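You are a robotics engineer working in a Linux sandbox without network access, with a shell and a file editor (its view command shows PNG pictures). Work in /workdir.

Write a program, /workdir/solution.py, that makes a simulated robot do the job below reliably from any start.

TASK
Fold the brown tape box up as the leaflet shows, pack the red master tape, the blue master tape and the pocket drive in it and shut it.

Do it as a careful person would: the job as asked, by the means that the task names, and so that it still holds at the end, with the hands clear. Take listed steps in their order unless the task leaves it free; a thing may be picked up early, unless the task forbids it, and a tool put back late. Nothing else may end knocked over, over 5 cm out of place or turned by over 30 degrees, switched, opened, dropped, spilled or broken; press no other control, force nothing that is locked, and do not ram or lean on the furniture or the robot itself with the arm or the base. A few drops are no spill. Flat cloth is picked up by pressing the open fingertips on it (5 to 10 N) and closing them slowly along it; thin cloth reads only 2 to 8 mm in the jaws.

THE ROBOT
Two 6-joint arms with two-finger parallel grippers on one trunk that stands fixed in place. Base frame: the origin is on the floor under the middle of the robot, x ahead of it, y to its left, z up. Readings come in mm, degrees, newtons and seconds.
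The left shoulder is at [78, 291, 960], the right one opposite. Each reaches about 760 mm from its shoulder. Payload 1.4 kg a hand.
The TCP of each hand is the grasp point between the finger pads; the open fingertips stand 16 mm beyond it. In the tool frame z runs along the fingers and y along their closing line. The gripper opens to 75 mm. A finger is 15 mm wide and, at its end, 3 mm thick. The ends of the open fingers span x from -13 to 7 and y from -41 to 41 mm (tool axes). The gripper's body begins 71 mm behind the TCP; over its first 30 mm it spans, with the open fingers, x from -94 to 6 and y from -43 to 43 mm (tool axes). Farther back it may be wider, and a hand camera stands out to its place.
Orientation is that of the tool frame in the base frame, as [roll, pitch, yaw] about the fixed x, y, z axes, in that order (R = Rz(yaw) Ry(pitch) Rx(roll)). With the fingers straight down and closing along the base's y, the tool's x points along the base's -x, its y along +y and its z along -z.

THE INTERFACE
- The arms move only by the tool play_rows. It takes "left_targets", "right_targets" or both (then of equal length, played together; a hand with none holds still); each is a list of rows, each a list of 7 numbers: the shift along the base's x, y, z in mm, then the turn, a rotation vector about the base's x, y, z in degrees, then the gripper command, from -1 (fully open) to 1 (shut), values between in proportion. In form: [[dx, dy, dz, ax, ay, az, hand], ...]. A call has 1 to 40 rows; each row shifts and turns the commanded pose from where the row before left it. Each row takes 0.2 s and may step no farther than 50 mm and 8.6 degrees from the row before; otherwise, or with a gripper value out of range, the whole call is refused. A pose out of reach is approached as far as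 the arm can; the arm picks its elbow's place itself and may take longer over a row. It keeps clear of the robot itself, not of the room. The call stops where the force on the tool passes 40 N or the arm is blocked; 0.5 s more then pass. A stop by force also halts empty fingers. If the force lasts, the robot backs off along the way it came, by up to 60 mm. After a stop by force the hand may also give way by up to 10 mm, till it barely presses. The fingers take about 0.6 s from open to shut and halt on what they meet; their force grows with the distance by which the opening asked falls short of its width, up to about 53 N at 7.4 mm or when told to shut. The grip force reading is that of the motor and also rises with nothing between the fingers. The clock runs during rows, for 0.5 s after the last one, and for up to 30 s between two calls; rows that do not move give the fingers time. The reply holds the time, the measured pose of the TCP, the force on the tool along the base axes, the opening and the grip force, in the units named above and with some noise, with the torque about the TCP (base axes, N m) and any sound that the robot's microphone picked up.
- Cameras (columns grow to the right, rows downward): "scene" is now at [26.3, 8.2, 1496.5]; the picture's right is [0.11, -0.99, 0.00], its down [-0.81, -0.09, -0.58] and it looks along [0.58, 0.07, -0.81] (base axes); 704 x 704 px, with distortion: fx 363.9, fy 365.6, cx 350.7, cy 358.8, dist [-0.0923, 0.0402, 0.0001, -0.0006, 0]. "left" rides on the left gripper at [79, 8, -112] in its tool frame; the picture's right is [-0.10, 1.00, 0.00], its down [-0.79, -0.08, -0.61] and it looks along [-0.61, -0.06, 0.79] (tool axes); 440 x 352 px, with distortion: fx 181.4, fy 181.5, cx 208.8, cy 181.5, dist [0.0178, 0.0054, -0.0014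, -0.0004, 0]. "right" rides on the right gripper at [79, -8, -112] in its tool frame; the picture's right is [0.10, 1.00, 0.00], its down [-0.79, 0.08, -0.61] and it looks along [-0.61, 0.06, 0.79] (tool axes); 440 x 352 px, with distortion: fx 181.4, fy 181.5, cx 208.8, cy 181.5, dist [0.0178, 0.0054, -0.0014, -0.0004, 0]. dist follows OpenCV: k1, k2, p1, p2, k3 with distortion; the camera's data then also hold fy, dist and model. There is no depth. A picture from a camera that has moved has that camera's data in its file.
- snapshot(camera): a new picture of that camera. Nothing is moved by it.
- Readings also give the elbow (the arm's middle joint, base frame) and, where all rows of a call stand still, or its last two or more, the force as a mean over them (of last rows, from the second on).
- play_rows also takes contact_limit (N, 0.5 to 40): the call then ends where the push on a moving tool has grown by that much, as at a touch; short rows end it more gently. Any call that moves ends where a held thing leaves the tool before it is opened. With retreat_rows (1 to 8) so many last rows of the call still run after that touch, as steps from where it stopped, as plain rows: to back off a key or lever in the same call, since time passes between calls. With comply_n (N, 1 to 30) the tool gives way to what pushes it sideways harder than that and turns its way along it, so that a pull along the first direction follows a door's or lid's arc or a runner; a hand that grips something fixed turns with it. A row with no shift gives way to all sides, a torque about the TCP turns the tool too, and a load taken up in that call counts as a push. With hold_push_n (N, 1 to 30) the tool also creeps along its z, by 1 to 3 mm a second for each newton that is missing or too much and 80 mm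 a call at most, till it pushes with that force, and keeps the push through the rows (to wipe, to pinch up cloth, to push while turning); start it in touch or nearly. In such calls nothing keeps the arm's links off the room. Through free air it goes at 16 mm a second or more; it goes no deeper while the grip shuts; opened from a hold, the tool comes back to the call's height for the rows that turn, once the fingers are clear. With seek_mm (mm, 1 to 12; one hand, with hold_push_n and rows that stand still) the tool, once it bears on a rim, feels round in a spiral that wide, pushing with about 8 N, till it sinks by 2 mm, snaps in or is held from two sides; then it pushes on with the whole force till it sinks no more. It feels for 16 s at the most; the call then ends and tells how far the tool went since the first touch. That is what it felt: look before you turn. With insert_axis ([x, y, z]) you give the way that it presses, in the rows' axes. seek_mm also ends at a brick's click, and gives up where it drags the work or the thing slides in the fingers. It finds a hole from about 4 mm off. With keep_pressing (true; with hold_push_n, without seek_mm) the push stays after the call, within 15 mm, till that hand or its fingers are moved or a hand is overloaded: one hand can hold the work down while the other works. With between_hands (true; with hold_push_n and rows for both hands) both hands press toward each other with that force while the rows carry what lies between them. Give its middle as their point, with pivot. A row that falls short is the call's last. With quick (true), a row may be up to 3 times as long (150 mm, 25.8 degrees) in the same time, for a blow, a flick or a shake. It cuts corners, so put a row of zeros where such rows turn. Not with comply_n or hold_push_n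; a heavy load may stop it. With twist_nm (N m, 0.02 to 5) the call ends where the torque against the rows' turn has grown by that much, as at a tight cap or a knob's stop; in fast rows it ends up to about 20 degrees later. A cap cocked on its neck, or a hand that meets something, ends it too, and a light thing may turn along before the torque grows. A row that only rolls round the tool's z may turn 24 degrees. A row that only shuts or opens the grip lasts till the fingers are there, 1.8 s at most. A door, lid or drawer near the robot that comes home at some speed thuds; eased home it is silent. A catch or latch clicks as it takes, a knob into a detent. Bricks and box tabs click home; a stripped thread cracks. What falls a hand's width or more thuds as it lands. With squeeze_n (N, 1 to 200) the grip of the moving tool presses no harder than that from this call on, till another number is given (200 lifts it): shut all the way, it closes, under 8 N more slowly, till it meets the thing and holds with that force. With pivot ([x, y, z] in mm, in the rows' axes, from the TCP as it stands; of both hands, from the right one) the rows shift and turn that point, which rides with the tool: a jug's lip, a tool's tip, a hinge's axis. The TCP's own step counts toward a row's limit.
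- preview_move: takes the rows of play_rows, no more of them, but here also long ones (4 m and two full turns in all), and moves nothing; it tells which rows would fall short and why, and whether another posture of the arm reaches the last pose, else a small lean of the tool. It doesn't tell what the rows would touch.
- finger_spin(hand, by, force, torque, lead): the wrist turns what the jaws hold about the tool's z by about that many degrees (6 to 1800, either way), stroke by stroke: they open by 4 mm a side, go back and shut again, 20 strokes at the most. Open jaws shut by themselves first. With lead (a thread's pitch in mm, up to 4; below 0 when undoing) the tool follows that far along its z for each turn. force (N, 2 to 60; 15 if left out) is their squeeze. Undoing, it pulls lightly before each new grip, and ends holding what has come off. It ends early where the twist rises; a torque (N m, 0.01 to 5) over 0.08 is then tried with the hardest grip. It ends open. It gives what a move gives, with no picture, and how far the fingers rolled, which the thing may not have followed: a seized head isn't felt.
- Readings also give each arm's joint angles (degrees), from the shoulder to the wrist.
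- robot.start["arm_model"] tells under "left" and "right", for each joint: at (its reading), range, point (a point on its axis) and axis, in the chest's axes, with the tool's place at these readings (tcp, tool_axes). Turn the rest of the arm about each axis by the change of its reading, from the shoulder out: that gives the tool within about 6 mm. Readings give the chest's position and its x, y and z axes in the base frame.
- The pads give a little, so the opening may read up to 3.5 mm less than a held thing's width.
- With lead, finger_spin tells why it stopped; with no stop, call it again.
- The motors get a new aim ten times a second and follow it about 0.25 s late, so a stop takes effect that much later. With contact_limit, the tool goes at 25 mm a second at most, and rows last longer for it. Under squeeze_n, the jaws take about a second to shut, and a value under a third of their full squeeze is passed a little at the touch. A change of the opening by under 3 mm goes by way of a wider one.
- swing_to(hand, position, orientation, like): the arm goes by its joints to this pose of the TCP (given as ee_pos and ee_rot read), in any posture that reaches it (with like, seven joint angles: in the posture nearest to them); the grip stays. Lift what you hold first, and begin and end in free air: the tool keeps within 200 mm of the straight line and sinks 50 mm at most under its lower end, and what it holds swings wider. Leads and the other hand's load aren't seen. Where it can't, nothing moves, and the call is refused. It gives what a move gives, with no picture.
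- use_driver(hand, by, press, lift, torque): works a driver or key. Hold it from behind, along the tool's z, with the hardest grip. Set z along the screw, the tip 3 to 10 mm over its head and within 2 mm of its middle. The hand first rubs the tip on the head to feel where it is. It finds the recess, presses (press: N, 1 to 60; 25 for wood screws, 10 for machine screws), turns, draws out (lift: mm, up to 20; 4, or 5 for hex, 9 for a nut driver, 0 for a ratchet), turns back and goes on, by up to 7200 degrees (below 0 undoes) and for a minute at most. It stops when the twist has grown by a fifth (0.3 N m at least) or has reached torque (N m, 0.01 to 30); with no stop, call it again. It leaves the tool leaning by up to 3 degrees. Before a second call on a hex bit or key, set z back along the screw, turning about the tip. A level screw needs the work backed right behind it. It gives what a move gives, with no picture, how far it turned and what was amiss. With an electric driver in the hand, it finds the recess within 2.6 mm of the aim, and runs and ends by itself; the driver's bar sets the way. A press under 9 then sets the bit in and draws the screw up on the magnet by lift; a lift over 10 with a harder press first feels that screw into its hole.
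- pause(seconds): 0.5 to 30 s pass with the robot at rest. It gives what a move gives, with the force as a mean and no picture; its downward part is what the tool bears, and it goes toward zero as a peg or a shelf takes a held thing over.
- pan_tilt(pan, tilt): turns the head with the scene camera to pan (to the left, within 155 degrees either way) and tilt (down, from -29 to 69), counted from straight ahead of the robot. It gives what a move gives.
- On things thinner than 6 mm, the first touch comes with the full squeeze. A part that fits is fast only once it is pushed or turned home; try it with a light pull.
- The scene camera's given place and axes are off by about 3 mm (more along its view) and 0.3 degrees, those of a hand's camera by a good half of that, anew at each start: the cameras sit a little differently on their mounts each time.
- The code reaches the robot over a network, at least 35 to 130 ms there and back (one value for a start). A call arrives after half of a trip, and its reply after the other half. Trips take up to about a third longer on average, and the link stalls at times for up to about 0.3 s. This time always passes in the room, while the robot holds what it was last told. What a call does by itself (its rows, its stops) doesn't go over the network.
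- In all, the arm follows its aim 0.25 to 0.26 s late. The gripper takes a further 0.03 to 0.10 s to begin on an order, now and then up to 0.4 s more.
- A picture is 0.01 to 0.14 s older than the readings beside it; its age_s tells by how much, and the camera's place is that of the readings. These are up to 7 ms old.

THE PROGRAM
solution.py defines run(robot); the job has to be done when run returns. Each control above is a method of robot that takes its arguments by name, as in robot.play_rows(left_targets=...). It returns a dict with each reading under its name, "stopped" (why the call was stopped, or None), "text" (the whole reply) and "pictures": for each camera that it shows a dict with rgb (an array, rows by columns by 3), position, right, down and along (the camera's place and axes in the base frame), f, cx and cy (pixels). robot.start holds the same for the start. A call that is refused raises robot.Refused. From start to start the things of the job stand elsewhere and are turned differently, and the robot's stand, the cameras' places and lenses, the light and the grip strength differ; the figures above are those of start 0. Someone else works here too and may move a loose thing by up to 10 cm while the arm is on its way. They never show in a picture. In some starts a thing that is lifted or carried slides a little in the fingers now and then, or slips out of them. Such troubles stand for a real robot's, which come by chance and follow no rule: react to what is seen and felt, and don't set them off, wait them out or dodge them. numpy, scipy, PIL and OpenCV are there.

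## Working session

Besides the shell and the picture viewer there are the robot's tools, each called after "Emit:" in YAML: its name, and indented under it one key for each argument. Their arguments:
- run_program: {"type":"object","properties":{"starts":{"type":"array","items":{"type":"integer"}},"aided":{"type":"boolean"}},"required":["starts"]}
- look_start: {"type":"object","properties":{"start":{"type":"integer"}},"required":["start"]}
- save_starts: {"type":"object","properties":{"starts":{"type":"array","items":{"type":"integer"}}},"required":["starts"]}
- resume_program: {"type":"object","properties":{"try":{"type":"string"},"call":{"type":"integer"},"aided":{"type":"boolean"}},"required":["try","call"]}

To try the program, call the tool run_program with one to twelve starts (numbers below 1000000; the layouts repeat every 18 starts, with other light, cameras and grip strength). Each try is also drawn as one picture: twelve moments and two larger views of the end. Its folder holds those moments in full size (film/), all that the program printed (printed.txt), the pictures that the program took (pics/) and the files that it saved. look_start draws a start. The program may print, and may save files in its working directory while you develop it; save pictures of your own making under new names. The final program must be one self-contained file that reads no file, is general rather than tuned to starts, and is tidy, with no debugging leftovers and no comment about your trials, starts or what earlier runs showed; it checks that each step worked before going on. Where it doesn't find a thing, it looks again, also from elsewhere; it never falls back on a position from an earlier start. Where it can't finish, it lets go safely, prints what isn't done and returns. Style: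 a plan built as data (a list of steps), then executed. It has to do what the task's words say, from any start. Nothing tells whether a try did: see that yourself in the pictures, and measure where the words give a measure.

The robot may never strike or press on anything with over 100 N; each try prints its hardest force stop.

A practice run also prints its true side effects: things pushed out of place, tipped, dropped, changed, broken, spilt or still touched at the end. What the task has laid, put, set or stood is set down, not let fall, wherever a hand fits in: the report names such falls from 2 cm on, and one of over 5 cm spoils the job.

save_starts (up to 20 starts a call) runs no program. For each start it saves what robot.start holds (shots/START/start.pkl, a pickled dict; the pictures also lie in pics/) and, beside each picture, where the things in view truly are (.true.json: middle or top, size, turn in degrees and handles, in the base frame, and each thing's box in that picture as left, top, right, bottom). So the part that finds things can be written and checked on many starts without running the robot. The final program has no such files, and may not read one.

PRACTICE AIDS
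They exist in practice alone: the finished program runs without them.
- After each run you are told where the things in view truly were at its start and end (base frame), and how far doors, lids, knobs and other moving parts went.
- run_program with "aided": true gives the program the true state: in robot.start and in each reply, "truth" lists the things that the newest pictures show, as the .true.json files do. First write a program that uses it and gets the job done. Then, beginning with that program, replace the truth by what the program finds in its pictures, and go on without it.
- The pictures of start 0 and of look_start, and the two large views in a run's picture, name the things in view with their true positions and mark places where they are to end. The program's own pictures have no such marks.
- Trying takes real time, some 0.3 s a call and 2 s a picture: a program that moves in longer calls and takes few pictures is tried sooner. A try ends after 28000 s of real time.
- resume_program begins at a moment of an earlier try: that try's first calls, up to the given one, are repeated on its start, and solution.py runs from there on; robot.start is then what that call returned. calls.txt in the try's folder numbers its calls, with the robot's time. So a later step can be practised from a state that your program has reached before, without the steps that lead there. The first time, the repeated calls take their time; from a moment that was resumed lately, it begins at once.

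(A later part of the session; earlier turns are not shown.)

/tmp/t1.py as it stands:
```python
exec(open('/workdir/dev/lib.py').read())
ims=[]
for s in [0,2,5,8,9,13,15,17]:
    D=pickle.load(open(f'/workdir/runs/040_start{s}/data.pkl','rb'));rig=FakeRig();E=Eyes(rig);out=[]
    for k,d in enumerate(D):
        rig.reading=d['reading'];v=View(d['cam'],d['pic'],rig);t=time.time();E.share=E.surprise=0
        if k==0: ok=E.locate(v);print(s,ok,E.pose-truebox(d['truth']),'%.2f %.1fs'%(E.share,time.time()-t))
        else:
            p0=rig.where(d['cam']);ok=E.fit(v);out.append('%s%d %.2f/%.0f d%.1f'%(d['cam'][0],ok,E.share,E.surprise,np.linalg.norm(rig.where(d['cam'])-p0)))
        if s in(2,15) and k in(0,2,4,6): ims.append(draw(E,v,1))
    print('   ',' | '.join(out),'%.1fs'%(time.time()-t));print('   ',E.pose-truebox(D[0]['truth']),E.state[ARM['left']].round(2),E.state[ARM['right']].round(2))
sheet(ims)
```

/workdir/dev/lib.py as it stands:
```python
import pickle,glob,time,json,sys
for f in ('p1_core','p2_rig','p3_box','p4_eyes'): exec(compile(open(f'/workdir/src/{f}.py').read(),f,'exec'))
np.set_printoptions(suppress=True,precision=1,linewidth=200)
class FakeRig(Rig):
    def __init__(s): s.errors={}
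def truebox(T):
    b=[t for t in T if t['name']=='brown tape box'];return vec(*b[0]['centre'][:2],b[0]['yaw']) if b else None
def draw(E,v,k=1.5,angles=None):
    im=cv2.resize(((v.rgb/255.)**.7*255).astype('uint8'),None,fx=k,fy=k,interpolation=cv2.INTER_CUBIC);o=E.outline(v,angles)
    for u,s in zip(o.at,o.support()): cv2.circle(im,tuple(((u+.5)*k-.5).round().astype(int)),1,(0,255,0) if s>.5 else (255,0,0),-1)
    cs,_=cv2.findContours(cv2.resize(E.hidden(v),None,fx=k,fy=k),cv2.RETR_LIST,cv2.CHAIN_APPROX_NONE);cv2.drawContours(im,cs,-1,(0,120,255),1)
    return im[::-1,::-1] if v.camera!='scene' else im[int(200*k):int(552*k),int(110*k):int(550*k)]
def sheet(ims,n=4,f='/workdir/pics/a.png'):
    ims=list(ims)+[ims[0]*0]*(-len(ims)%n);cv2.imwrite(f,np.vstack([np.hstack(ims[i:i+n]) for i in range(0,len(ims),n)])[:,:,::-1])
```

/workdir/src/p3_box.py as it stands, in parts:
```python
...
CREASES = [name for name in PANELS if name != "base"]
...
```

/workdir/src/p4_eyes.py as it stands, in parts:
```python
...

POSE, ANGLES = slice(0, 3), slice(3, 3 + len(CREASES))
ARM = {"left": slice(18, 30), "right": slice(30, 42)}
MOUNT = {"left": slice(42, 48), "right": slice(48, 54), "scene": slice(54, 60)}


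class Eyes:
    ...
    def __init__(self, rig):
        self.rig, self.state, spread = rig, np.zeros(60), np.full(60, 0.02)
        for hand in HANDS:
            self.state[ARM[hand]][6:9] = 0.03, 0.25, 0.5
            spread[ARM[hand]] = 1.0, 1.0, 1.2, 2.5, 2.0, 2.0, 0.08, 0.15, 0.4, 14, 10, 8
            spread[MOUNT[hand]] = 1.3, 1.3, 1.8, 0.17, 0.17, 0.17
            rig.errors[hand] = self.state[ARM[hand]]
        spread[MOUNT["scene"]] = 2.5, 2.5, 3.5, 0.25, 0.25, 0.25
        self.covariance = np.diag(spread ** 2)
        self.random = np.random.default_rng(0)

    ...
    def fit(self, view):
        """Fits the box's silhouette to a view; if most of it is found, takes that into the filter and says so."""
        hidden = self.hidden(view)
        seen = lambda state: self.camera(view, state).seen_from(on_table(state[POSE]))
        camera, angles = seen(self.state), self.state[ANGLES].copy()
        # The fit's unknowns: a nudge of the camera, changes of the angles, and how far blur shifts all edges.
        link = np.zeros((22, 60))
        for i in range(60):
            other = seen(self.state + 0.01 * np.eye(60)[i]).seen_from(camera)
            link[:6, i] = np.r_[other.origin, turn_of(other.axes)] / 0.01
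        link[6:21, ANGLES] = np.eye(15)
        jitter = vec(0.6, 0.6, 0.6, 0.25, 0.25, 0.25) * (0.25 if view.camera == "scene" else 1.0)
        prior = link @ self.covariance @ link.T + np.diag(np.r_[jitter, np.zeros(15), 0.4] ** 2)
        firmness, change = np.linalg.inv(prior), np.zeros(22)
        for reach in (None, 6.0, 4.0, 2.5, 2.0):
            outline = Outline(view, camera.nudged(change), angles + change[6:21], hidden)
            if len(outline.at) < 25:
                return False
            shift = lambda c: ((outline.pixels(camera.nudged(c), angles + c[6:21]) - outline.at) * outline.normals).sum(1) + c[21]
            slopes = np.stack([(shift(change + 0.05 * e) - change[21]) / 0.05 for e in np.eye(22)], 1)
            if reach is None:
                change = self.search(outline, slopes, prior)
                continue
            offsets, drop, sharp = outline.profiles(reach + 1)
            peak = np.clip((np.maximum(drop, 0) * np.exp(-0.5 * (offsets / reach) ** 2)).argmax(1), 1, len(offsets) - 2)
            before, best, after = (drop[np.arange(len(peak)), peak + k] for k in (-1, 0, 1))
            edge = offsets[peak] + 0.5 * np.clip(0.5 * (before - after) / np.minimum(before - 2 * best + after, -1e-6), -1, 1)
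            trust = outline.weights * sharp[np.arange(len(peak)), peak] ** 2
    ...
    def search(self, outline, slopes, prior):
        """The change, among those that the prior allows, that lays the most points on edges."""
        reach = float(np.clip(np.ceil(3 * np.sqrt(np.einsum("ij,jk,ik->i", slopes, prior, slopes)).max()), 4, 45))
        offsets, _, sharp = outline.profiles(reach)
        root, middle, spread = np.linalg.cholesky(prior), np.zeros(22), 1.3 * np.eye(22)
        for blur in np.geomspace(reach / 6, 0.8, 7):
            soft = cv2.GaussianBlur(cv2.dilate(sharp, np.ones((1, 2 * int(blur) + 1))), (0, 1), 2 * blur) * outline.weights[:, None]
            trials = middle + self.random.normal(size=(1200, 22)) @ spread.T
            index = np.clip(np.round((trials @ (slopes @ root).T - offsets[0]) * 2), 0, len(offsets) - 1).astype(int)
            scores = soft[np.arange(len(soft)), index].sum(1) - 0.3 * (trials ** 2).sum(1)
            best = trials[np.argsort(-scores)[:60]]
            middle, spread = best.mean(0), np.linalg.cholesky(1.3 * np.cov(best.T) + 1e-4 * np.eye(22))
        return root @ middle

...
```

```bash
cd /workdir && cat src/p5_skills.py src/p6_plan.py src/zz_dev.py
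```

```text
# ---------------------------------------------------------------- skills

def press_down(rig, hand, goal, force, loads=None):
    """Sinks gently from above a goal and builds up a push."""
    loaded = Goal(goal.place, goal.axes, goal.opening, goal.point, loads or [(goal.point, -force * Z)], rows=4)
    return [goal.but(place=goal.place + 12 * Z, pace=16.0), goal.but(pace=6.0), loaded]


def lift_off(rig, hand, height=30.0):
    goal = rig.goal[hand].eased()
    return [goal, goal.but(place=goal.place + 8 * Z, rows=1), goal.but(place=goal.place + height * Z, rows=1)]


def slide(rig, hand, goal, shift, push, grip):
    """Presses the fingertips on a flat thing and drags it along; grip is the share of the push that friction takes."""
    rig.travel(**{hand: goal.but(place=goal.place + 35 * Z)})
    pulling = goal.but(force=push * (grip * unit(shift) - Z), rows=2)
    end = pulling.but(place=goal.place + shift, pace=12.0)
    rig.go(hand, *press_down(rig, hand, goal, push), pulling, end, end.but(rows=2))
    tell(JOB, hand, 'slide')
    here = rig.where(hand, goal.point)
    rig.go(hand, end.but(place=vec(*here[:2], goal.place[2]), force=-push * Z, rows=2))
    rig.go(hand, *lift_off(rig, hand))


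def shift_box(job, hand, spot, spin, pose, height=30.0):
    """Takes the box by a standing wall and slides it to a pose."""
    rig, start = job.rig, job.box.pose.copy()
    count = int(max(2, np.linalg.norm(pose[:2] - start[:2]) / 40, abs(pose[2] - start[2]) / 6))
    frames = [Frame(vec(*p[:2], TABLE), rz(p[2])) for p in np.linspace(start, pose, count + 1)]
    path = [Goal(f.at(*spot, height), f.axes @ rz(spin) @ DOWN, 0, pace=16.0) for f in frames]
    rig.travel(**{hand: path[0].but(place=path[0].place + 40 * Z, opening=40)})
    rig.go(hand, path[0].but(opening=40))
    rig.go(hand, path[0].but(rows=1), path[0].but(rows=3), *path[1:], path[-1].but(rows=2))
    tell(job, hand, 'shift')
    rig.go(hand, path[-1].but(opening=40, rows=2), path[-1].but(opening=40, place=path[-1].place + 45 * Z))


class Pinch:
    """Folds a panel with one hand: one fingertip presses the card inside the crease, the other takes the panel's edge."""

    def __init__(self, job, hand, crease, span, spin):
        self.job, self.rig, self.hand, self.span = job, job.rig, hand, span
        self.spec = crease, spin
        self.first = 25 if span > 53 else 13

    def aim(self):
        crease, spin = self.spec
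        box = self.job.box.frame
        self.frame = box.child(*crease)
        self.upright = box.axes @ rz(spin) @ DOWN
        self.outer = np.sign(self.upright[:, 1] @ self.frame.axes[:, 0])

    def goal(self, inset, tilt, width, order, push=0.0, inward=0.0, outer=0.0, height=0.0, **timing):
        """The inner fingertip stands inset from the crease; the hand leans inward by tilt."""
        out, along = self.frame.axes[:, 0], self.frame.axes[:, 1]
        tips = [fingertip(side * self.outer, width) for side in (-1, 1)]
        return Goal(self.frame.at(-inset, 0, height), turn(-tilt * along) @ self.upright, order, tips[0],
                    [(tips[0], -push * Z - inward * out), (tips[1], -outer * Z)], **timing)

    def seat(self, inset, width, outer=4.0):
        self.rig.go(self.hand, self.goal(inset, -3, width, width, height=9, pace=16.0), self.goal(inset, -3, width, width, pace=5.0),
                    self.goal(inset, -3, width, width, SEAT, outer=outer, rows=4), squeeze=200)

    def leave(self, inset, tilt):
        """Opens the jaws as the hand comes upright, so that the panel springs back freely."""
        width = self.rig.width(self.hand)
        self.rig.goal[self.hand] = self.goal(inset, tilt, width, width, PUSH * .8)
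        self.rig.go(self.hand, self.goal(inset, tilt / 2, OPEN, OPEN, PUSH * .5, rows=4, pace=16.0), self.goal(inset, 0, OPEN, OPEN, 0, rows=2, pace=16.0),
                    self.goal(inset, -3, OPEN, OPEN, height=9))

    def tell(self, tag):
        w = self.rig.width(self.hand)
        say(tag, 'in', self.frame.local(self.rig.where(self.hand, fingertip(-self.outer, w)))[::2], 'out', self.frame.local(self.rig.where(self.hand, fingertip(self.outer, w)))[::2], 'w', w, 'F', (self.frame.axes.T @ self.rig.force(self.hand)).round().astype(int)[::2], REC.angles())

    def width_for(self, inset, bend, tilt):
        """The opening at which the outer finger holds the panel at an angle, by its edge or, farther on, by its face."""
        if bend <= 90 + tilt:
            return self.span * cosd(bend - tilt) + inset * cosd(tilt) + 1.5 * sind(bend - 2 * tilt)
        return (inset * sind(bend) + 1.5 * cosd(bend) + 1.5) / sind(bend - tilt)

    def close_to(self, inset, bends, lean):
        for bend in bends:
            tilt = np.clip(bend - 65, 0, lean)
            width = min(OPEN, self.width_for(inset, bend, tilt))
            yield self.goal(inset, tilt, width, width - 1, PUSH, 3, pace=12.0)

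    def stroke(self, angle, target, lean):
        """Bends a panel on from its set angle, to target degrees if it stands steep enough for that."""
        rig, hand = self.rig, self.hand
        edge = self.span * cosd(angle)
        inset = min(60.0, OPEN - 5 - edge)
        self.seat(inset, OPEN, 4.0 * (angle < 8))
        if angle < 55:
            tilt = self.first if angle < 1.5 else lean
            bend = tilt + np.degrees(np.arcsin(min(1.0, sind(angle) + inset / self.span * sind(tilt))))
            width = self.width_for(inset, bend, tilt)
            shut = self.goal(inset, -3, inset + edge, width - 9, SEAT, 1, 3 * (angle < 8))
            rig.goal[hand] = rig.goal[hand].but(opening=width - 9)
            rig.go(hand, shut.but(rows=3), shut.but(rows=2), squeeze=11)
            self.tell('shut')
            tilted = self.goal(inset, tilt, width, width - 9, PUSH, 3, pace=6.5)
            rig.go(hand, self.goal(inset, -3, inset + edge, width - 9, PUSH, 2, rows=3), tilted, tilted.but(rows=1 if angle < 12 or angle > 30 else 10))
            self.tell('tilt %.0f %.0f' % (bend, width))
            bends = np.linspace(bend + 8, 125, 3) if bend - tilt > 58 and bend < 115 else []
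        else:
            tilt, bends = lean, np.r_[np.linspace(angle + 10, 75 + lean, 5), np.linspace(90 + lean, target, 4)]
        way = list(self.close_to(inset, bends, lean))
        if way:
            rig.goal[hand] = rig.goal[hand].but(opening=rig.width(hand) - 1)
            rig.go(hand, *way, way[-1].but(rows=8 if angle < 55 else 24), squeeze=200 if angle >= 55 else 25)
            self.tell('over %.0f' % way[-1].opening)
        self.leave(inset, tilt)


PUSH, SEAT = 24.0, 15.0


def hold_down(job, hand, y, push=18.0, lean=12.0):
    """Presses the shut fingertips on the box, the hand leaning away from the other one."""
    box = job.box.frame
    goal = Goal(box.at(0, y, 1), box.axes @ rx(-side_of(hand) * lean) @ DOWN, 0)
    job.rig.travel(**{hand: goal.but(place=goal.place + 60 * Z)})
    job.rig.go(hand, *press_down(job.rig, hand, goal, push))


def fold_ear(job, hand, side, end, start, target):
    """Grips an ear and turns it round its crease; side and end are the signs of its x and y."""
    rig, box = job.rig, job.box.frame
    sense, arm = side * end, 46.0 if side > 0 else 28.0

    def goal(angle, opening, height=28.0):
        place = vec(side * 92, end * 93.5, height) + rz(sense * angle) @ Y * end * arm
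        return Goal(box.at(*place), box.axes @ rz(sense * (angle - 90)) @ DOWN, opening, pace=16.0)
    first = next(angle for angle in np.arange(start, 90, 3.0) if rig.reaches(hand, goal(angle, 0)))
    wide = min(OPEN, 36 + first - start)
    rig.travel(**{hand: goal(first, wide, 70)}, height=75.0)
    rig.go(hand, goal(first, wide))
    tell(job, hand, 'down %d' % first)
    rig.go(hand, goal(first, 0).but(rows=3), *[goal(angle, 0) for angle in np.linspace(first, 70, 7)])
    tell(job, hand, 'ear')
    rig.go(hand, *[goal(angle, 0) for angle in np.linspace(70, target, 9)], goal(target, 0).but(rows=14))
    tell(job, hand, 'ear')
    rig.go(hand, *[goal(angle, 0) for angle in np.linspace(target, 95, 6)[1:]], goal(92, 26).but(rows=2), goal(92, 26, 70).but(pace=25.0))


def follow(rig, hand, goals, gain=0.15, most=8.0, sideways=1.0, tag=''):
    """Goes through goals one call at a time and adds force where the hand lags behind."""
    extra = np.zeros(3)
    for goal in goals:
        for _ in range(3):
            rig.go(hand, goal.but(force=goal.force + extra))
            lag = (goal.place + FLEX * (goal.force + extra) - rig.where(hand, goal.point)) * vec(sideways, sideways, 1)
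            tell(JOB, hand, tag + ' x%s' % (JOB.box.frame.axes.T @ extra)[1:])
            extra = np.clip(extra + gain * lag, -most, most)
            if np.linalg.norm(lag) < 7:
                break


FLEX = 0.3


def raise_front(job):
    """The left hand lifts the box by an ear so that the right one gets under the inner wall."""
    rig, box = job.rig, job.box.frame
    grip = Goal(box.at(-64, -93.5, 28), box.axes @ DOWN, 30)
    under = lambda y, z: Goal(box.at(-10, y, z), box.axes @ rx(40) @ DOWN, 0, pace=16.0)
    rig.travel(left=grip.but(place=grip.place + 42 * Z), right=under(-222, 45), height=75.0)
    rig.move(left=[grip, grip.but(opening=0, rows=3), grip.but(opening=0, place=grip.place + 26 * Z, pace=10.0)], right=[under(-222, 6)])
    tell(job, 'left', 'lifted'); REC.snapshot(camera='scene')
    rig.go("right", under(-187, 6))
    tell(job, 'right', 'under')
    rig.go("left", grip.but(opening=0, place=grip.place + 8 * Z, pace=8.0), grip.but(place=grip.place + 8 * Z, rows=2), grip.but(place=grip.place + 50 * Z))


def roll_front(job):
    rig, box = job.rig, job.box.frame

    def pushing(hinge, lever, angle, lean, width, force, slant=0.0, point=None):
        """The inner fingertip on the outer face of a wall that points along angle from the hinge."""
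        along, normal = vec(0, -cosd(angle), sind(angle)), vec(0, sind(angle), cosd(angle))
        point = fingertip(1, width + 3)
        push = force * vec(0, sind(angle + slant), cosd(angle + slant))
        return Goal(box.at(*(vec(-10, *hinge) + lever * along - 3 * normal)), box.axes @ rx(lean) @ DOWN, width, point,
                    [(point, box.axes @ push)], pace=12.0)
    low, top = (-97, 1.5), (-94.5, 54)
    rig.go("right", *[pushing(low, 90, angle, 40, 0, 3) for angle in (8, 20, 32, 44)])
    tell(job, 'right', 'lift')
    rig.go("right", *[pushing(low, 92, angle, 35, width, 3) for angle, width in ((56, 10), (68, 30), (80, 50), (92, 62))])
    tell(job, 'right', 'up')
    follow(rig, "right", [pushing(top, 42, angle, lean, 62, 6.5, slant) for angle, lean, slant in
                          ((115, 30, 0), (135, 24, 10), (155, 18, 20), (172, 12, 8), (188, 7, -8))], sideways=0.5, tag='over')
    REC.snapshot(camera='scene')

    def closing(angle, push):
        width = 9.5 + 39 * -cosd(angle) + 3 * (angle < 260)
        outer, inner = fingertip(-1, width), fingertip(1, width)
        return Goal(box.at(-10, -99.5 - 2 * (angle < 240), 52.5 + 39 * sind(angle)), box.axes @ DOWN, width, outer, [(inner, -push * Z)], pace=8.0)
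    follow(rig, "right", [closing(angle, push) for angle, push in ((200, 10), (212, 10), (225, 9), (240, 7), (255, 5))], sideways=0.0, tag='close')
    rig.go("right", closing(270, 2).but(opening=0, rows=3), closing(270, 2).but(opening=0, rows=4))
    tell(job, 'right', 'shut')
    loose = closing(270, 0).about(TIP).but(opening=26, rows=3)
    rig.go("right", loose, loose.but(place=loose.place + 70 * Z, pace=25.0, rows=1))
    tell(job, 'right', 'off')


def pack(job, item, slot):
    rig, box = job.rig, job.box.frame
    x, y, yaw, width = item
    options = [Goal(vec(x, y, TABLE + 4), rz(yaw + spin) @ DOWN, OPEN) for spin in (-180, 0, 180)]
    grasp = min(options, key=lambda g: inverse("right", g.place - g.axes @ TIP, g.axes)[1])
    rig.travel(right=grasp.but(place=grasp.place + 45 * Z))
    rig.go("right", grasp.but(pace=12.0))
    rig.go("right", grasp.but(opening=0, rows=1), grasp.but(opening=0, rows=3), grasp.but(opening=0, place=grasp.place + 30 * Z, pace=12.0))
    tell(job, 'right', 'held')
    put = Goal(box.at(*slot[:2], 6), box.axes @ rz(slot[2]) @ DOWN, 0)
    rig.travel(right=put.but(place=put.place + 62 * Z), height=72.0)
    rig.go("right", put.but(pace=12.0), put.but(rows=2))
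    tell(job, 'right', 'put')
    rig.go("right", put.but(opening=width + 7, rows=3), put.but(opening=width + 7, place=put.place + 70 * Z, pace=14.0))


def shut_lid(job):
    rig, box = job.rig, job.box.frame
    hold = Goal(box.at(0, -94, 54), box.axes @ rx(40) @ DOWN, 0)
    rig.travel(right=hold.but(place=hold.place + 30 * Z))
    rig.go("right", *press_down(rig, "right", hold, 7))

    def by_flap(angle, opening, height=20.0):
        return Goal(box.at(*(vec(-20, 96, 1.5) + rx(angle) @ vec(0, 232, height))), box.axes @ rx(angle + 8) @ DOWN, opening, pace=20.0)
    rig.travel(left=by_flap(0, 30, 60))
    rig.go("left", by_flap(0, 30), by_flap(0, 0).but(rows=3), *[by_flap(angle, 0) for angle in (10, 20, 30, 42)], by_flap(42, 0).but(rows=12))
    tell(job, 'left', 'flap up')
    rig.go("left", *[by_flap(angle, 0) for angle in (30, 18)], by_flap(18, 30).but(rows=2), by_flap(18, 30, 65))
    tell(job, 'left', 'flap off')

    def pushing(hinge, lever, angle, lean, force, gap=0.0):
        along, normal = vec(0, cosd(angle), sind(angle)), vec(0, -sind(angle), cosd(angle))
        return Goal(box.at(*(vec(-10, *hinge) + lever * along - (4 + gap) * normal)), box.axes @ rx(-lean) @ DOWN, 0, TIP,
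                    [(TIP, force * box.axes @ normal)], pace=25.0)
    low, top = (96, 1.5), (96, 52.5)
    rig.go("left", pushing(low, 270, 28, 50, 0), pushing(low, 265, 7, 60, 0), pushing(low, 205, 8, 60, 0))
    tell(job, 'left', 'under')
    rig.go("left", *[pushing(low, 205, angle, lean, 1) for angle, lean in ((20, 60), (35, 60), (50, 55), (65, 50), (80, 45), (92, 40))])
    tell(job, 'left', 'up')
    rig.go("left", *[pushing(top, 155, angle, lean, 1.5) for angle, lean in ((105, 35), (120, 30), (135, 22))])
    tell(job, 'left', '135'); REC.snapshot(camera='scene')
    rig.go("right", *lift_off(rig, "right", 15), hold.but(place=box.at(0, -160, 80)))
    for angle in (150, 160, 167, 174, 180):
        rig.go("left", pushing(top, 155, angle, (180 - angle) / 2, 2))
        tell(job, 'left', 'down')
    for force in (6, 12, 20):
        rig.go("left", pushing(top, 155, 180, 0, force).but(rows=4))
        tell(job, 'left', 'press')
    rig.go("left", *lift_off(rig, "left", 60))
    tell(job, 'left', 'off')


class Job:
    def __init__(self, robot):
        self.rig = Rig(robot)
        self.box = Box()


# ================================================================ DEV
import pickle, time, os, glob, traceback
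np.set_printoptions(suppress=True, precision=1, linewidth=220)
CAL={'left':vec(0.04,0.14,0.42,2.73,0.65,1.93,0.03,0.23,0.31,22.4,.6,2.7),'right':vec(-0.15,-0.11,-0.79,1.62,0.16,1.13,0.03,0.25,0.72,8.9,.4,2.1)}
NAMES={'right side':'far side','left side':'near side','right front ear':'far front ear','left front ear':'near front ear','right back ear':'far back ear','left back ear':'near back ear','right lid wing':'far wing','left lid wing':'near wing','lid flap':'flap'}
SHORT={'far side':'fS','near side':'nS','far front ear':'fFE','near front ear':'nFE','far back ear':'fBE','near back ear':'nBE','far wing':'fW','near wing':'nW','flap':'fl','front wall':'FW','wall top':'WT','inner wall':'IW','back wall':'BW','lid':'lid'}
class Rec:
    def __init__(s,r,n0=0):
        s._r=r; s.start=r.start; s.Refused=r.Refused; s.n0=n0; s.log=[('start',{},{k:v for k,v in r.start.items() if k!='pictures'})]; s.f=open('log.txt','w'); s.truth={}; s.items=[]; s.fresh=set(); s.see(r.start)
    def see(s,o):
        T=o.get('truth') or []
        if T: s.fresh=set(); s.items=[t for t in T if 'box' not in t['name']]
        for t in T:
            n=t['name'].replace('brown tape box','').strip(); n=NAMES.get(n,n); s.truth[n]=t; s.fresh.add(n)
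    def __getattr__(s,n):
        def f(**k):
            t0=time.time(); o=getattr(s._r,n)(**k); o['wall']=time.time()-t0; s.log.append((n,k,{a:b for a,b in o.items() if a!='pictures'})); s.see(o); return o
        return f
    def n(s): return s.n0+len(s.log)-1
    def p(s,*a): print('#%d'%s.n(),*a,file=s.f,flush=True)
    def save(s): s.p('wall %.0f'%sum(l[2].get('wall',0) for l in s.log),'sim',s.log[-1][2].get('time')); pickle.dump(s.log,open('log.pkl','wb'))
    def angles(s):
        b=s.truth.get('')
        if not b: return ''
        return 'box(%d,%d,%d)%d/%d '%(*b['centre'][:2],b['centre'][2]-751,b['yaw'],b['tilt'])+' '.join('%s=%.0f'%(SHORT[k],t['now']) for k,t in s.truth.items() if k in s.fresh and abs(t.get('now',0))>.7)
REC=None
try: RUN=int(os.path.basename(os.getcwd())[:3])
except ValueError: RUN=0
def say(*a): REC.p(*a)
def tell(job,hand,tag='',frame=None):
    rig=job.rig;f=frame or job.box.frame;g=rig.goal[hand]
    say(tag,hand[0],'want',f.local(g.place).round().astype(int),'is',f.local(rig.where(hand,g.point)).round().astype(int),'F',(f.axes.T@rig.force(hand)).round().astype(int),'w',rig.width(hand),REC.angles(),[l[:60] for l in rig.reading['text'].split('\n') if not l.startswith(('left','right','time','chest','head','stop'))] or '')
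def true_look(job,*a,**k):
    REC.snapshot(camera='scene');true_update(job)
def true_update(job):
    b=REC.truth['']
    job.box.pose=vec(*b['centre'][:2],b['yaw'])
    for n,t in REC.truth.items():
        if 'now' in t: job.box.angles[n]=t['now']
class PK(pickle.Pickler):
    def persistent_id(s,o):
        if isinstance(o,type) and globals().get(o.__name__) is o and o.__module__==Job.__module__: return o.__name__
        if o is REC: return 'REC'
class UPK(pickle.Unpickler):
    def persistent_load(s,n): return globals()[n]
def load_state(): return UPK(open(glob.glob('/workdir/runs/%03d_*%s'%(RESUME[0],RESUME[2] if len(RESUME)>2 else ''))[0]+'/state_%d.pkl'%RESUME[1],'rb')).load()
def mark(job,name):
    reading=job.rig.reading;job.rig.reading={k:v for k,v in reading.items() if k!='pictures'}
    f=open('state_%d.pkl'%REC.n(),'wb');PK(f).dump(({k:v for k,v in job.__dict__.items() if k!='pics'},REC.truth));f.close();say('=====',name,'t=%.0f'%reading['time'])
def run(robot):
    global REC,JOB
    REC=Rec(robot,RESUME[1] if RESUME else 0);JOB=job=Job(REC)
    if RESUME:
        d,t=load_state();job.__dict__.update(d);REC.truth={**t,**REC.truth}
    try: main(job)
    except Exception: say(traceback.format_exc()[-900:])
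    finally: REC.save()
```

```bash
cd /workdir && cat dev/common.py dev/f3.py dev/d1.py dev/mk.sh dev/last.sh; cat /tmp/v.py
```

```text
DRY=False
def fold(job,name,hand,crease,span,spin,target,lean):
    P=Pinch(job,hand,crease,span,spin);true_update(job);P.aim();ang=lambda:job.box.angles[name]+(job.box.angles['wall top'] if name=='inner wall' else 0)
    job.rig.travel(**{hand:P.goal(19,-3,OPEN,OPEN,height=45+span*sind(ang()))});extra=4;full=False
    for i in range(9):
        true_update(job);P.aim();a=ang();say(name,a)
        if a>=target-3: break
        if full: extra+=(target-a)*1.3
        try:
            P.stroke(a,target*1.5+13+extra,lean);full=a>=55
        except Trouble as e:
            say(str(e)[:100]);true_update(job);P.aim();job.rig.travel(**{hand:P.goal(19,-3,OPEN,OPEN,height=45+span*sind(ang()))})
    else: assert DRY,name
    job.rig.go(hand,*lift_off(job.rig,hand,70))
def prelude(job):
    rig=job.rig;rig.errors=CAL
    for h in HANDS: rig.restart(h,OPEN)
    rig.park(*HANDS);true_look(job)
    slide(rig,'right',Goal(vec(359,-167,750+17),rz(24)@DOWN,30),vec(40,-90,0),6,.3);rig.park('right')
def ears(job):
    rig=job.rig
    true_update(job);hold_down(job,'right',-185,12,35)
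    for end in(1,-1):
        for side in(1,-1):
            true_update(job);fold_ear(job,'left',side,end,-5,148);say(REC.angles())
    rig.go('right',*lift_off(rig,'right',50))
def front(job):
    rig=job.rig;true_update(job);raise_front(job);say(REC.angles())
    hold_down(job,'left',20,22,20);true_update(job);roll_front(job);rig.go('left',*lift_off(rig,'left',70));rig.park(*HANDS);true_look(job);say(REC.angles())
def rest(job):
    rig=job.rig
    fold(job,'far wing','left',(86.5,255,0),43.5,-90,95,35);true_update(job)
    shift_box(job,'right',(0,-94),0,vec(400,30,0));rig.park(*HANDS);true_look(job)
    fold(job,'near wing','left',(-86.5,255,180),43.5,-90,95,35);true_look(job)
    fold(job,'flap','left',(-35,331,90),40,0,98,35);rig.park('left');true_look(job);mark(job,'flap')
    its=sorted(REC.items,key=lambda t:'drive' not in t['name']);its=[t for t in its if 'leaf' not in t['name']]
    for t,slot in zip(its,((0,46,0),(36,-32,90),(-36,-32,90))):
        pack(job,(*t['centre'][:2],t['yaw'],50 if 'drive' in t['name'] else 58),slot);true_update(job)
    rig.park('right');true_look(job);say([(t['name'],job.box.frame.local(np.array(t['centre'])),t['yaw']) for t in REC.items]);mark(job,'packed')
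    shut_lid(job);rig.park(*HANDS);true_look(job);say(REC.angles())
def main(job):
    rig=job.rig;prelude(job)
    fold(job,'far side','left',(91.5,10,0),51.5,-90,90,35);true_update(job)
    shift_box(job,'left',(93,30),-90,vec(402,128,6));rig.park('left');true_look(job);mark(job,'shifted')
    fold(job,'near side','left',(-91.5,-10,180),51.5,-90,90,35);rig.park('left');true_look(job);mark(job,'near')
    ears(job);mark(job,'ears');front(job);mark(job,'front');rest(job)
def main(job):
    rig=job.rig;D=[]
    def snap(c,tag):
        o=REC.snapshot(camera=c);D.append(dict(tag=tag,cam=c,pic=o['pictures'][c],reading={k:v for k,v in rig.reading.items() if k not in('pictures',)},truth=o.get('truth')))
    rig.park(*HANDS);snap('scene','first');true_update(job);items=[t for t in REC.items if 'leaf' not in t['name']];b=job.box.frame
    def view(h,x,y,z,R):
        p=b.at(x,y,z);p[0]=np.clip(p[0],290,470)
        rig.travel(**{h:Goal(p,R@DOWN,OPEN)});snap(h,'box')
    try:
        view('left',-20,100,170,np.eye(3));view('left',60,20,110,rz(-90));view('left',-30,200,110,rz(60));view('left',30,60,100,ry(-25)@rz(-30));rig.park('left')
        view('right',-20,-150,160,np.eye(3));view('right',0,-150,90,rx(30));view('right',0,-140,100,rz(80))
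        for t in items:
            p=vec(*t['centre'][:2],TABLE+80);p[0]=max(p[0],270)
            g=min([Goal(p,rz(t['yaw']+s)@DOWN,OPEN) for s in(-180,0,180)],key=lambda g:abs(inverse('right',g.place-g.axes@TIP,g.axes)[0][5]))
            rig.travel(right=g);snap('right','item')
    finally:
        if not DRY: pickle.dump(D,open('data.pkl','wb'))
#!/bin/bash
# mk.sh experiment [resume tuple]
cd /workdir/src; cat p[0-9]*.py zz_dev.py ../dev/common.py ../dev/$1.py > ../solution.py; echo "RESUME=${2:-None}" >> ../solution.py; python3 -m py_compile ../solution.py
python3 ../dev/dry.py | tail -${3:-14}
#!/bin/bash
cd /workdir; R=$(ls -d runs/* | tail -1); date +%T; cat $R/log.txt; tail -5 $R/printed.txt
python3 dev/hv.py pics/a.png ${1:-3} ${2:-1.2} 0.6 $(ls $R/pics/*.png | grep -v 000_ | grep -v scene) 2>/dev/null
import pickle,sys,glob,numpy as np
np.set_printoptions(suppress=True,precision=1,linewidth=200)
L=pickle.load(open(glob.glob('/workdir/runs/%03d_*'%int(sys.argv[1]))[0]+'/log.pkl','rb'))
h=sys.argv[4] if len(sys.argv)>4 else 'left'
for i in range(int(sys.argv[2]),int(sys.argv[3])+1):
    n,k,o=L[i]
    if n!='play_rows' or h+'_targets' not in k: continue
    r=np.array(k[h+'_targets'])
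    print(i,len(r),'sq',k.get('squeeze_n'),'sum',r[:,:6].sum(0),'g',(37.5*(1-r[[0,-1],6])),'| p',np.array(o[h+'_ee_pos']),'F',np.array(o[h+'_contact_force']),'w',o[h+'_grip_width'],o[h+'_grasp_force'],(o['stopped'] or '')[:200])
    if o['stopped']: print(r[:5])
```

```bash
cd /workdir && python3 - <<'E'
s=open('src/p4_eyes.py').read()
s=s.replace('''POSE, ANGLES = slice(0, 3), slice(3, 3 + len(CREASES))
ARM = {"left": slice(18, 30), "right": slice(30, 42)}
MOUNT = {"left": slice(42, 48), "right": slice(48, 54), "scene": slice(54, 60)}
''','''POSE, ANGLES = slice(0, 3), slice(3, 17)
ARM = {"left": slice(17, 29), "right": slice(29, 41)}
MOUNT = {"left": slice(41, 47), "right": slice(47, 53), "scene": slice(53, 59)}
STATES, UNKNOWNS = 59, 21
''')
s=s.replace('np.zeros(60), np.full(60, 0.02)','np.zeros(STATES), np.full(STATES, 0.02)').replace('np.zeros((22, 60))','np.zeros((UNKNOWNS, STATES))').replace('range(60)','range(STATES)').replace('np.eye(60)','np.eye(STATES)')
s=s.replace('6:21','6:20').replace('np.eye(15)','np.eye(len(CREASES))').replace('np.zeros(15)','np.zeros(len(CREASES))').replace('np.zeros(22)','np.zeros(UNKNOWNS)').replace('np.eye(22)','np.eye(UNKNOWNS)').replace('(1200, 22)','(1200, UNKNOWNS)').replace('[21]','[-1]')
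open('src/p4_eyes.py','w').write(s)
E
time python3 /tmp/t1.py
```

```text
0 True [-0.1 -2.2 -0.5] 0.81 0.3s
    l1 0.81/3 d13.6 | l1 0.88/3 d3.7 | l1 0.68/2 d2.2 | l0 0.53/2 d0.0 | r1 0.91/1 d8.3 | r1 0.89/4 d2.9 | r1 0.97/1 d1.4 | r0 0.00/0 d0.0 | r0 0.00/0 d0.0 | r1 0.75/3 d0.5 0.1s
    [ 0.7 -2.2 -0.5] [  0.1  -0.2  -0.4  -4.1  -0.3   0.1   0.    0.2   0.5 -11.2   0.3   4.5] [-0.2 -0.2 -0.8  0.8  0.5 -2.3  0.   0.2  0.5  2.2  0.2  0.7]
2 True [ 1.  -1.6 -0.4] 0.69 0.3s
    l1 0.83/3 d13.0 | l1 0.74/1 d2.6 | l1 0.63/1 d1.2 | l1 0.70/1 d0.6 | r1 0.65/1 d12.8 | r1 0.69/15 d11.9 | r1 0.74/3 d1.8 | r0 0.00/0 d0.0 | r1 0.65/0 d0.5 | r0 0.22/0 d0.0 0.1s
    [ 0.4 -1.6 -0.4] [ 0.1 -0.7 -0.2 -2.3 -0.2 -2.2  0.   0.2  0.5 -5.9 -4.1  2.2] [-0.7 -0.2 -1.   4.8  1.   0.8  0.1  0.2  0.5 14.2  4.1 -3.1]
5 True [-4.9 -3.6  0.5] 0.83 0.3s
    l1 0.85/5 d8.2 | l1 0.88/1 d2.0 | l1 0.71/3 d2.7 | l1 0.62/2 d2.9 | r1 0.88/2 d8.9 | r1 0.93/3 d1.3 | r1 0.99/4 d2.2 | r1 0.89/1 d1.2 | r1 0.72/0 d0.8 | r1 0.98/1 d0.8 0.0s
    [-3.9 -2.6  0.3] [-1.5 -0.5 -0.3 -1.4 -2.5  1.4  0.1  0.2  0.2 -5.8 -3.1  4.9] [-0.5 -0.4 -0.6 -0.6 -1.3  1.1  0.1  0.2  0.4 -3.4 -7.4  5.8]
8 True [-2.4  1.3 -0.3] 0.99 0.3s
    l1 0.95/1 d6.4 | l1 0.72/1 d1.4 | l1 0.85/1 d0.9 | l1 0.99/2 d2.2 | r1 0.98/2 d20.3 | r0 0.24/0 d0.0 | r1 0.89/9 d4.0 | r0 0.31/0 d0.0 | r1 0.62/23 d12.7 | r1 0.66/0 d0.6 0.0s
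    [-4.2  0.7 -0.5] [ 0.1 -0.4 -0.3  0.1  0.9 -1.7  0.1  0.2  0.1  1.4 -2.8  0.5] [ 0.3  0.  -1.3  7.4 -0.9  1.   0.1  0.2  1.  22.9  6.  -8. ]
9 True [-5.6 -5.7  0.5] 0.68 0.3s
    l1 0.97/4 d6.9 | l1 0.95/1 d2.5 | l1 0.94/3 d2.2 | l1 0.87/4 d2.5 | r1 0.93/2 d7.9 | r1 0.94/2 d1.5 | r1 0.86/2 d1.6 | r1 0.94/1 d0.5 | r1 0.90/1 d0.6 | r0 0.00/0 d0.0 0.0s
    [-4.7 -4.5  0.4] [-0.2 -1.   0.1 -2.7  0.2 -3.2  0.1  0.2  0.1 -9.4 -7.5  1. ] [-0.1 -0.4 -0.3 -1.1 -0.2 -2.7  0.1  0.2  0.5 -3.3 -2.1  4.8]
13 True [0.  2.8 0.3] 0.84 0.3s
    l1 0.86/3 d9.4 | l1 0.70/1 d2.0 | l1 0.87/1 d1.1 | l1 0.80/1 d1.1 | r1 0.85/2 d10.3 | r1 0.87/1 d1.0 | r1 0.67/3 d2.0 | r1 0.67/7 d1.2 | r0 0.00/0 d0.0 | r1 0.85/1 d0.2 0.1s
    [0.7 2.  0.3] [-0.5 -0.5 -0.7 -1.  -1.6  2.5  0.   0.2  0.3 -3.8  4.4  0.1] [-0.5 -0.9 -0.5 -1.5 -1.3 -2.1  0.   0.2  0.5 -3.5  1.7  0.9]
15 True [ 3.8 -0.8  0.9] 0.77 0.3s
    l1 0.81/1 d7.6 | l1 0.66/1 d0.8 | l1 0.86/3 d1.7 | l1 0.76/2 d1.8 | r1 0.80/2 d13.1 | r0 0.28/4 d0.0 | r1 0.59/24 d8.9 | r0 0.00/0 d0.0 | r1 0.65/14 d9.4 | r0 0.28/0 d0.0 0.0s
    [ 1.5 -1.4  0.6] [-0.4 -0.3 -0.1  1.1 -0.2 -0.2  0.   0.2  0.2  8.1 -3.7  1.2] [  1.2  -0.3   0.2   4.7   2.3   2.   -0.1   0.2   0.3  14.4   5.1 -16.5]
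17 True [-1.5 -4.  -0.2] 0.98 0.3s
    l1 0.98/2 d6.5 | l1 0.94/1 d1.0 | l1 0.99/3 d1.7 | l1 0.99/2 d2.3 | r1 0.98/2 d11.2 | r1 0.99/1 d1.4 | r1 0.99/2 d1.3 | r1 0.99/7 d0.7 | r0 0.00/0 d0.0 | r0 0.00/0 d0.0 0.0s
    [-1.5 -3.1 -0.2] [ 0.2 -0.2 -0.5  1.9  1.1 -1.9  0.   0.2  0.3  8.9 -6.1  1.6] [ 0.1 -0.7 -0.6 -2.1  1.7 -1.2  0.   0.2  0.5 -9.5  1.2  1.3]
real	0m6.997s
user	0m12.078s
sys	0m0.080s
```

View /workdir/pics/a.png

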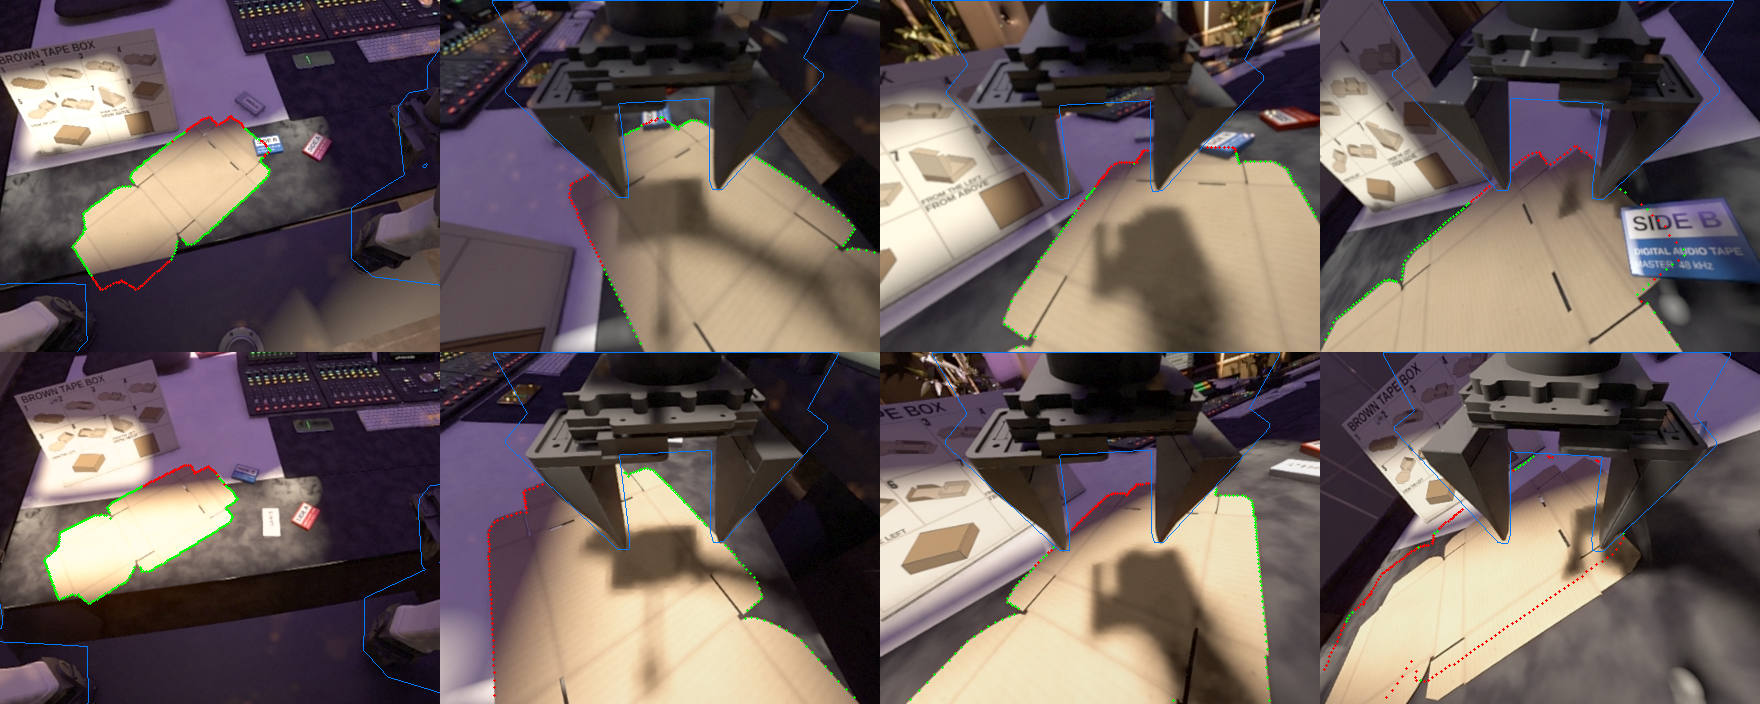

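```bash
cd /workdir && cat > /tmp/t2.py <<'E'
exec(open('/workdir/dev/lib.py').read())
for s in (15,8,2):
    D=pickle.load(open(f'/workdir/runs/040_start{s}/data.pkl','rb'))
    for k,d in enumerate(D): print(s,k,d['cam'],truebox(d['truth']),d['pic'].get('age_s'),d['reading'].get('right_contact_force'),[round(t.get('now',0)) for t in d['truth'] if abs(t.get('now',0))>1])
D=pickle.load(open(f'/workdir/runs/040_start2/data.pkl','rb'))
im=D[0]['pic']['rgb'][330:560,130:430]
cv2.imwrite('pics/a.png',cv2.resize(((im/255.)**.5*255).astype('uint8'),None,fx=4,fy=4,interpolation=cv2.INTER_CUBIC)[:,:,::-1])
E
python3 /tmp/t2.py
```

```text
15 0 scene [537. 145.  27.] 0.04 [-0.3, -0.3, -0.8] []
15 1 left [537. 145.  27.] 0.04 [-0.5, 0.7, 0.1] []
15 2 left [537. 145.  27.] 0.045 [0.6, -0.8, 0.1] []
15 3 left [537. 145.  27.] 0.032 [0.3, 1.2, -0.8] []
15 4 left [537. 145.  27.] 0.035 [0.2, -0.2, -0.4] []
15 5 right [537. 145.  27.] 0.037 [-3.3, -2.7, -1.5] []
15 6 right [537. 145.  27.] 0.046 [1.8, 1.5, 0.7] []
15 7 right [537. 145.  27.] 0.026 [1.4, 0.7, -0.3] []
15 8 right [537. 145.  27.] 0.03 [1.1, 0.5, 0.5] []
15 9 right [537. 145.  27.] 0.035 [-1.7, -1.1, 0.2] []
15 10 right [537. 145.  27.] 0.05 [2.4, 1.9, 0.2] []
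8 0 scene [341. 257.  13.] 0.038 [-1.1, 0.1, -1.9] []
8 1 left [341. 257.  13.] 0.031 [-0.2, 0.9, 0.1] []
8 2 left [341. 257.  13.] 0.036 [-0.6, -0.4, -0.6] []
8 3 left [341. 257.  13.] 0.046 [0.5, -0.4, 1.5] []
8 4 left [341. 257.  13.] 0.049 [-1.0, 0.6, -0.1] []
8 5 right [341. 257.  13.] 0.039 [-3.1, -3.7, -2.6] []
8 6 right [341. 257.  13.] 0.048 [1.2, 0.5, -0.9] []
8 7 right [341. 257.  13.] 0.019 [-1.9, -2.8, -0.9] []
8 8 right [341. 257.  13.] 0.04 [-0.1, -0.5, 0.2] []
8 9 right [341. 257.  13.] 0.028 [0.5, 0.5, 1.1] []
8 10 right [341. 257.  13.] 0.049 [1.2, 0.5, -0.9] []
2 0 scene [396.  18.  31.] 0.107 [-0.4, 0.7, -0.5] []
2 1 left [396.  18.  31.] 0.116 [-0.9, -0.6, -0.9] []
2 2 left [396.  18.  31.] 0.113 [-0.2, 0.1, -0.5] []
2 3 left [396.  18.  31.] 0.097 [0.0, 0.0, -0.3] []
2 4 left [396.  18.  31.] 0.12 [1.0, -0.2, 0.2] []
2 5 right [396.  18.  31.] 0.117 [-5.2, -2.2, -2.1] []
2 6 right [396.  18.  31.] 0.101 [1.4, 0.9, 0.5] []
2 7 right [396.  18.  31.] 0.114 [0.5, 0.2, 0.0] []
2 8 right [396.  18.  31.] 0.116 [0.9, 0.1, 0.6] []
2 9 right [396.  18.  31.] 0.12 [-0.4, -0.2, 0.2] []
2 10 right [396.  18.  31.] 0.106 [-3.3, -0.6, -0.3] []
```

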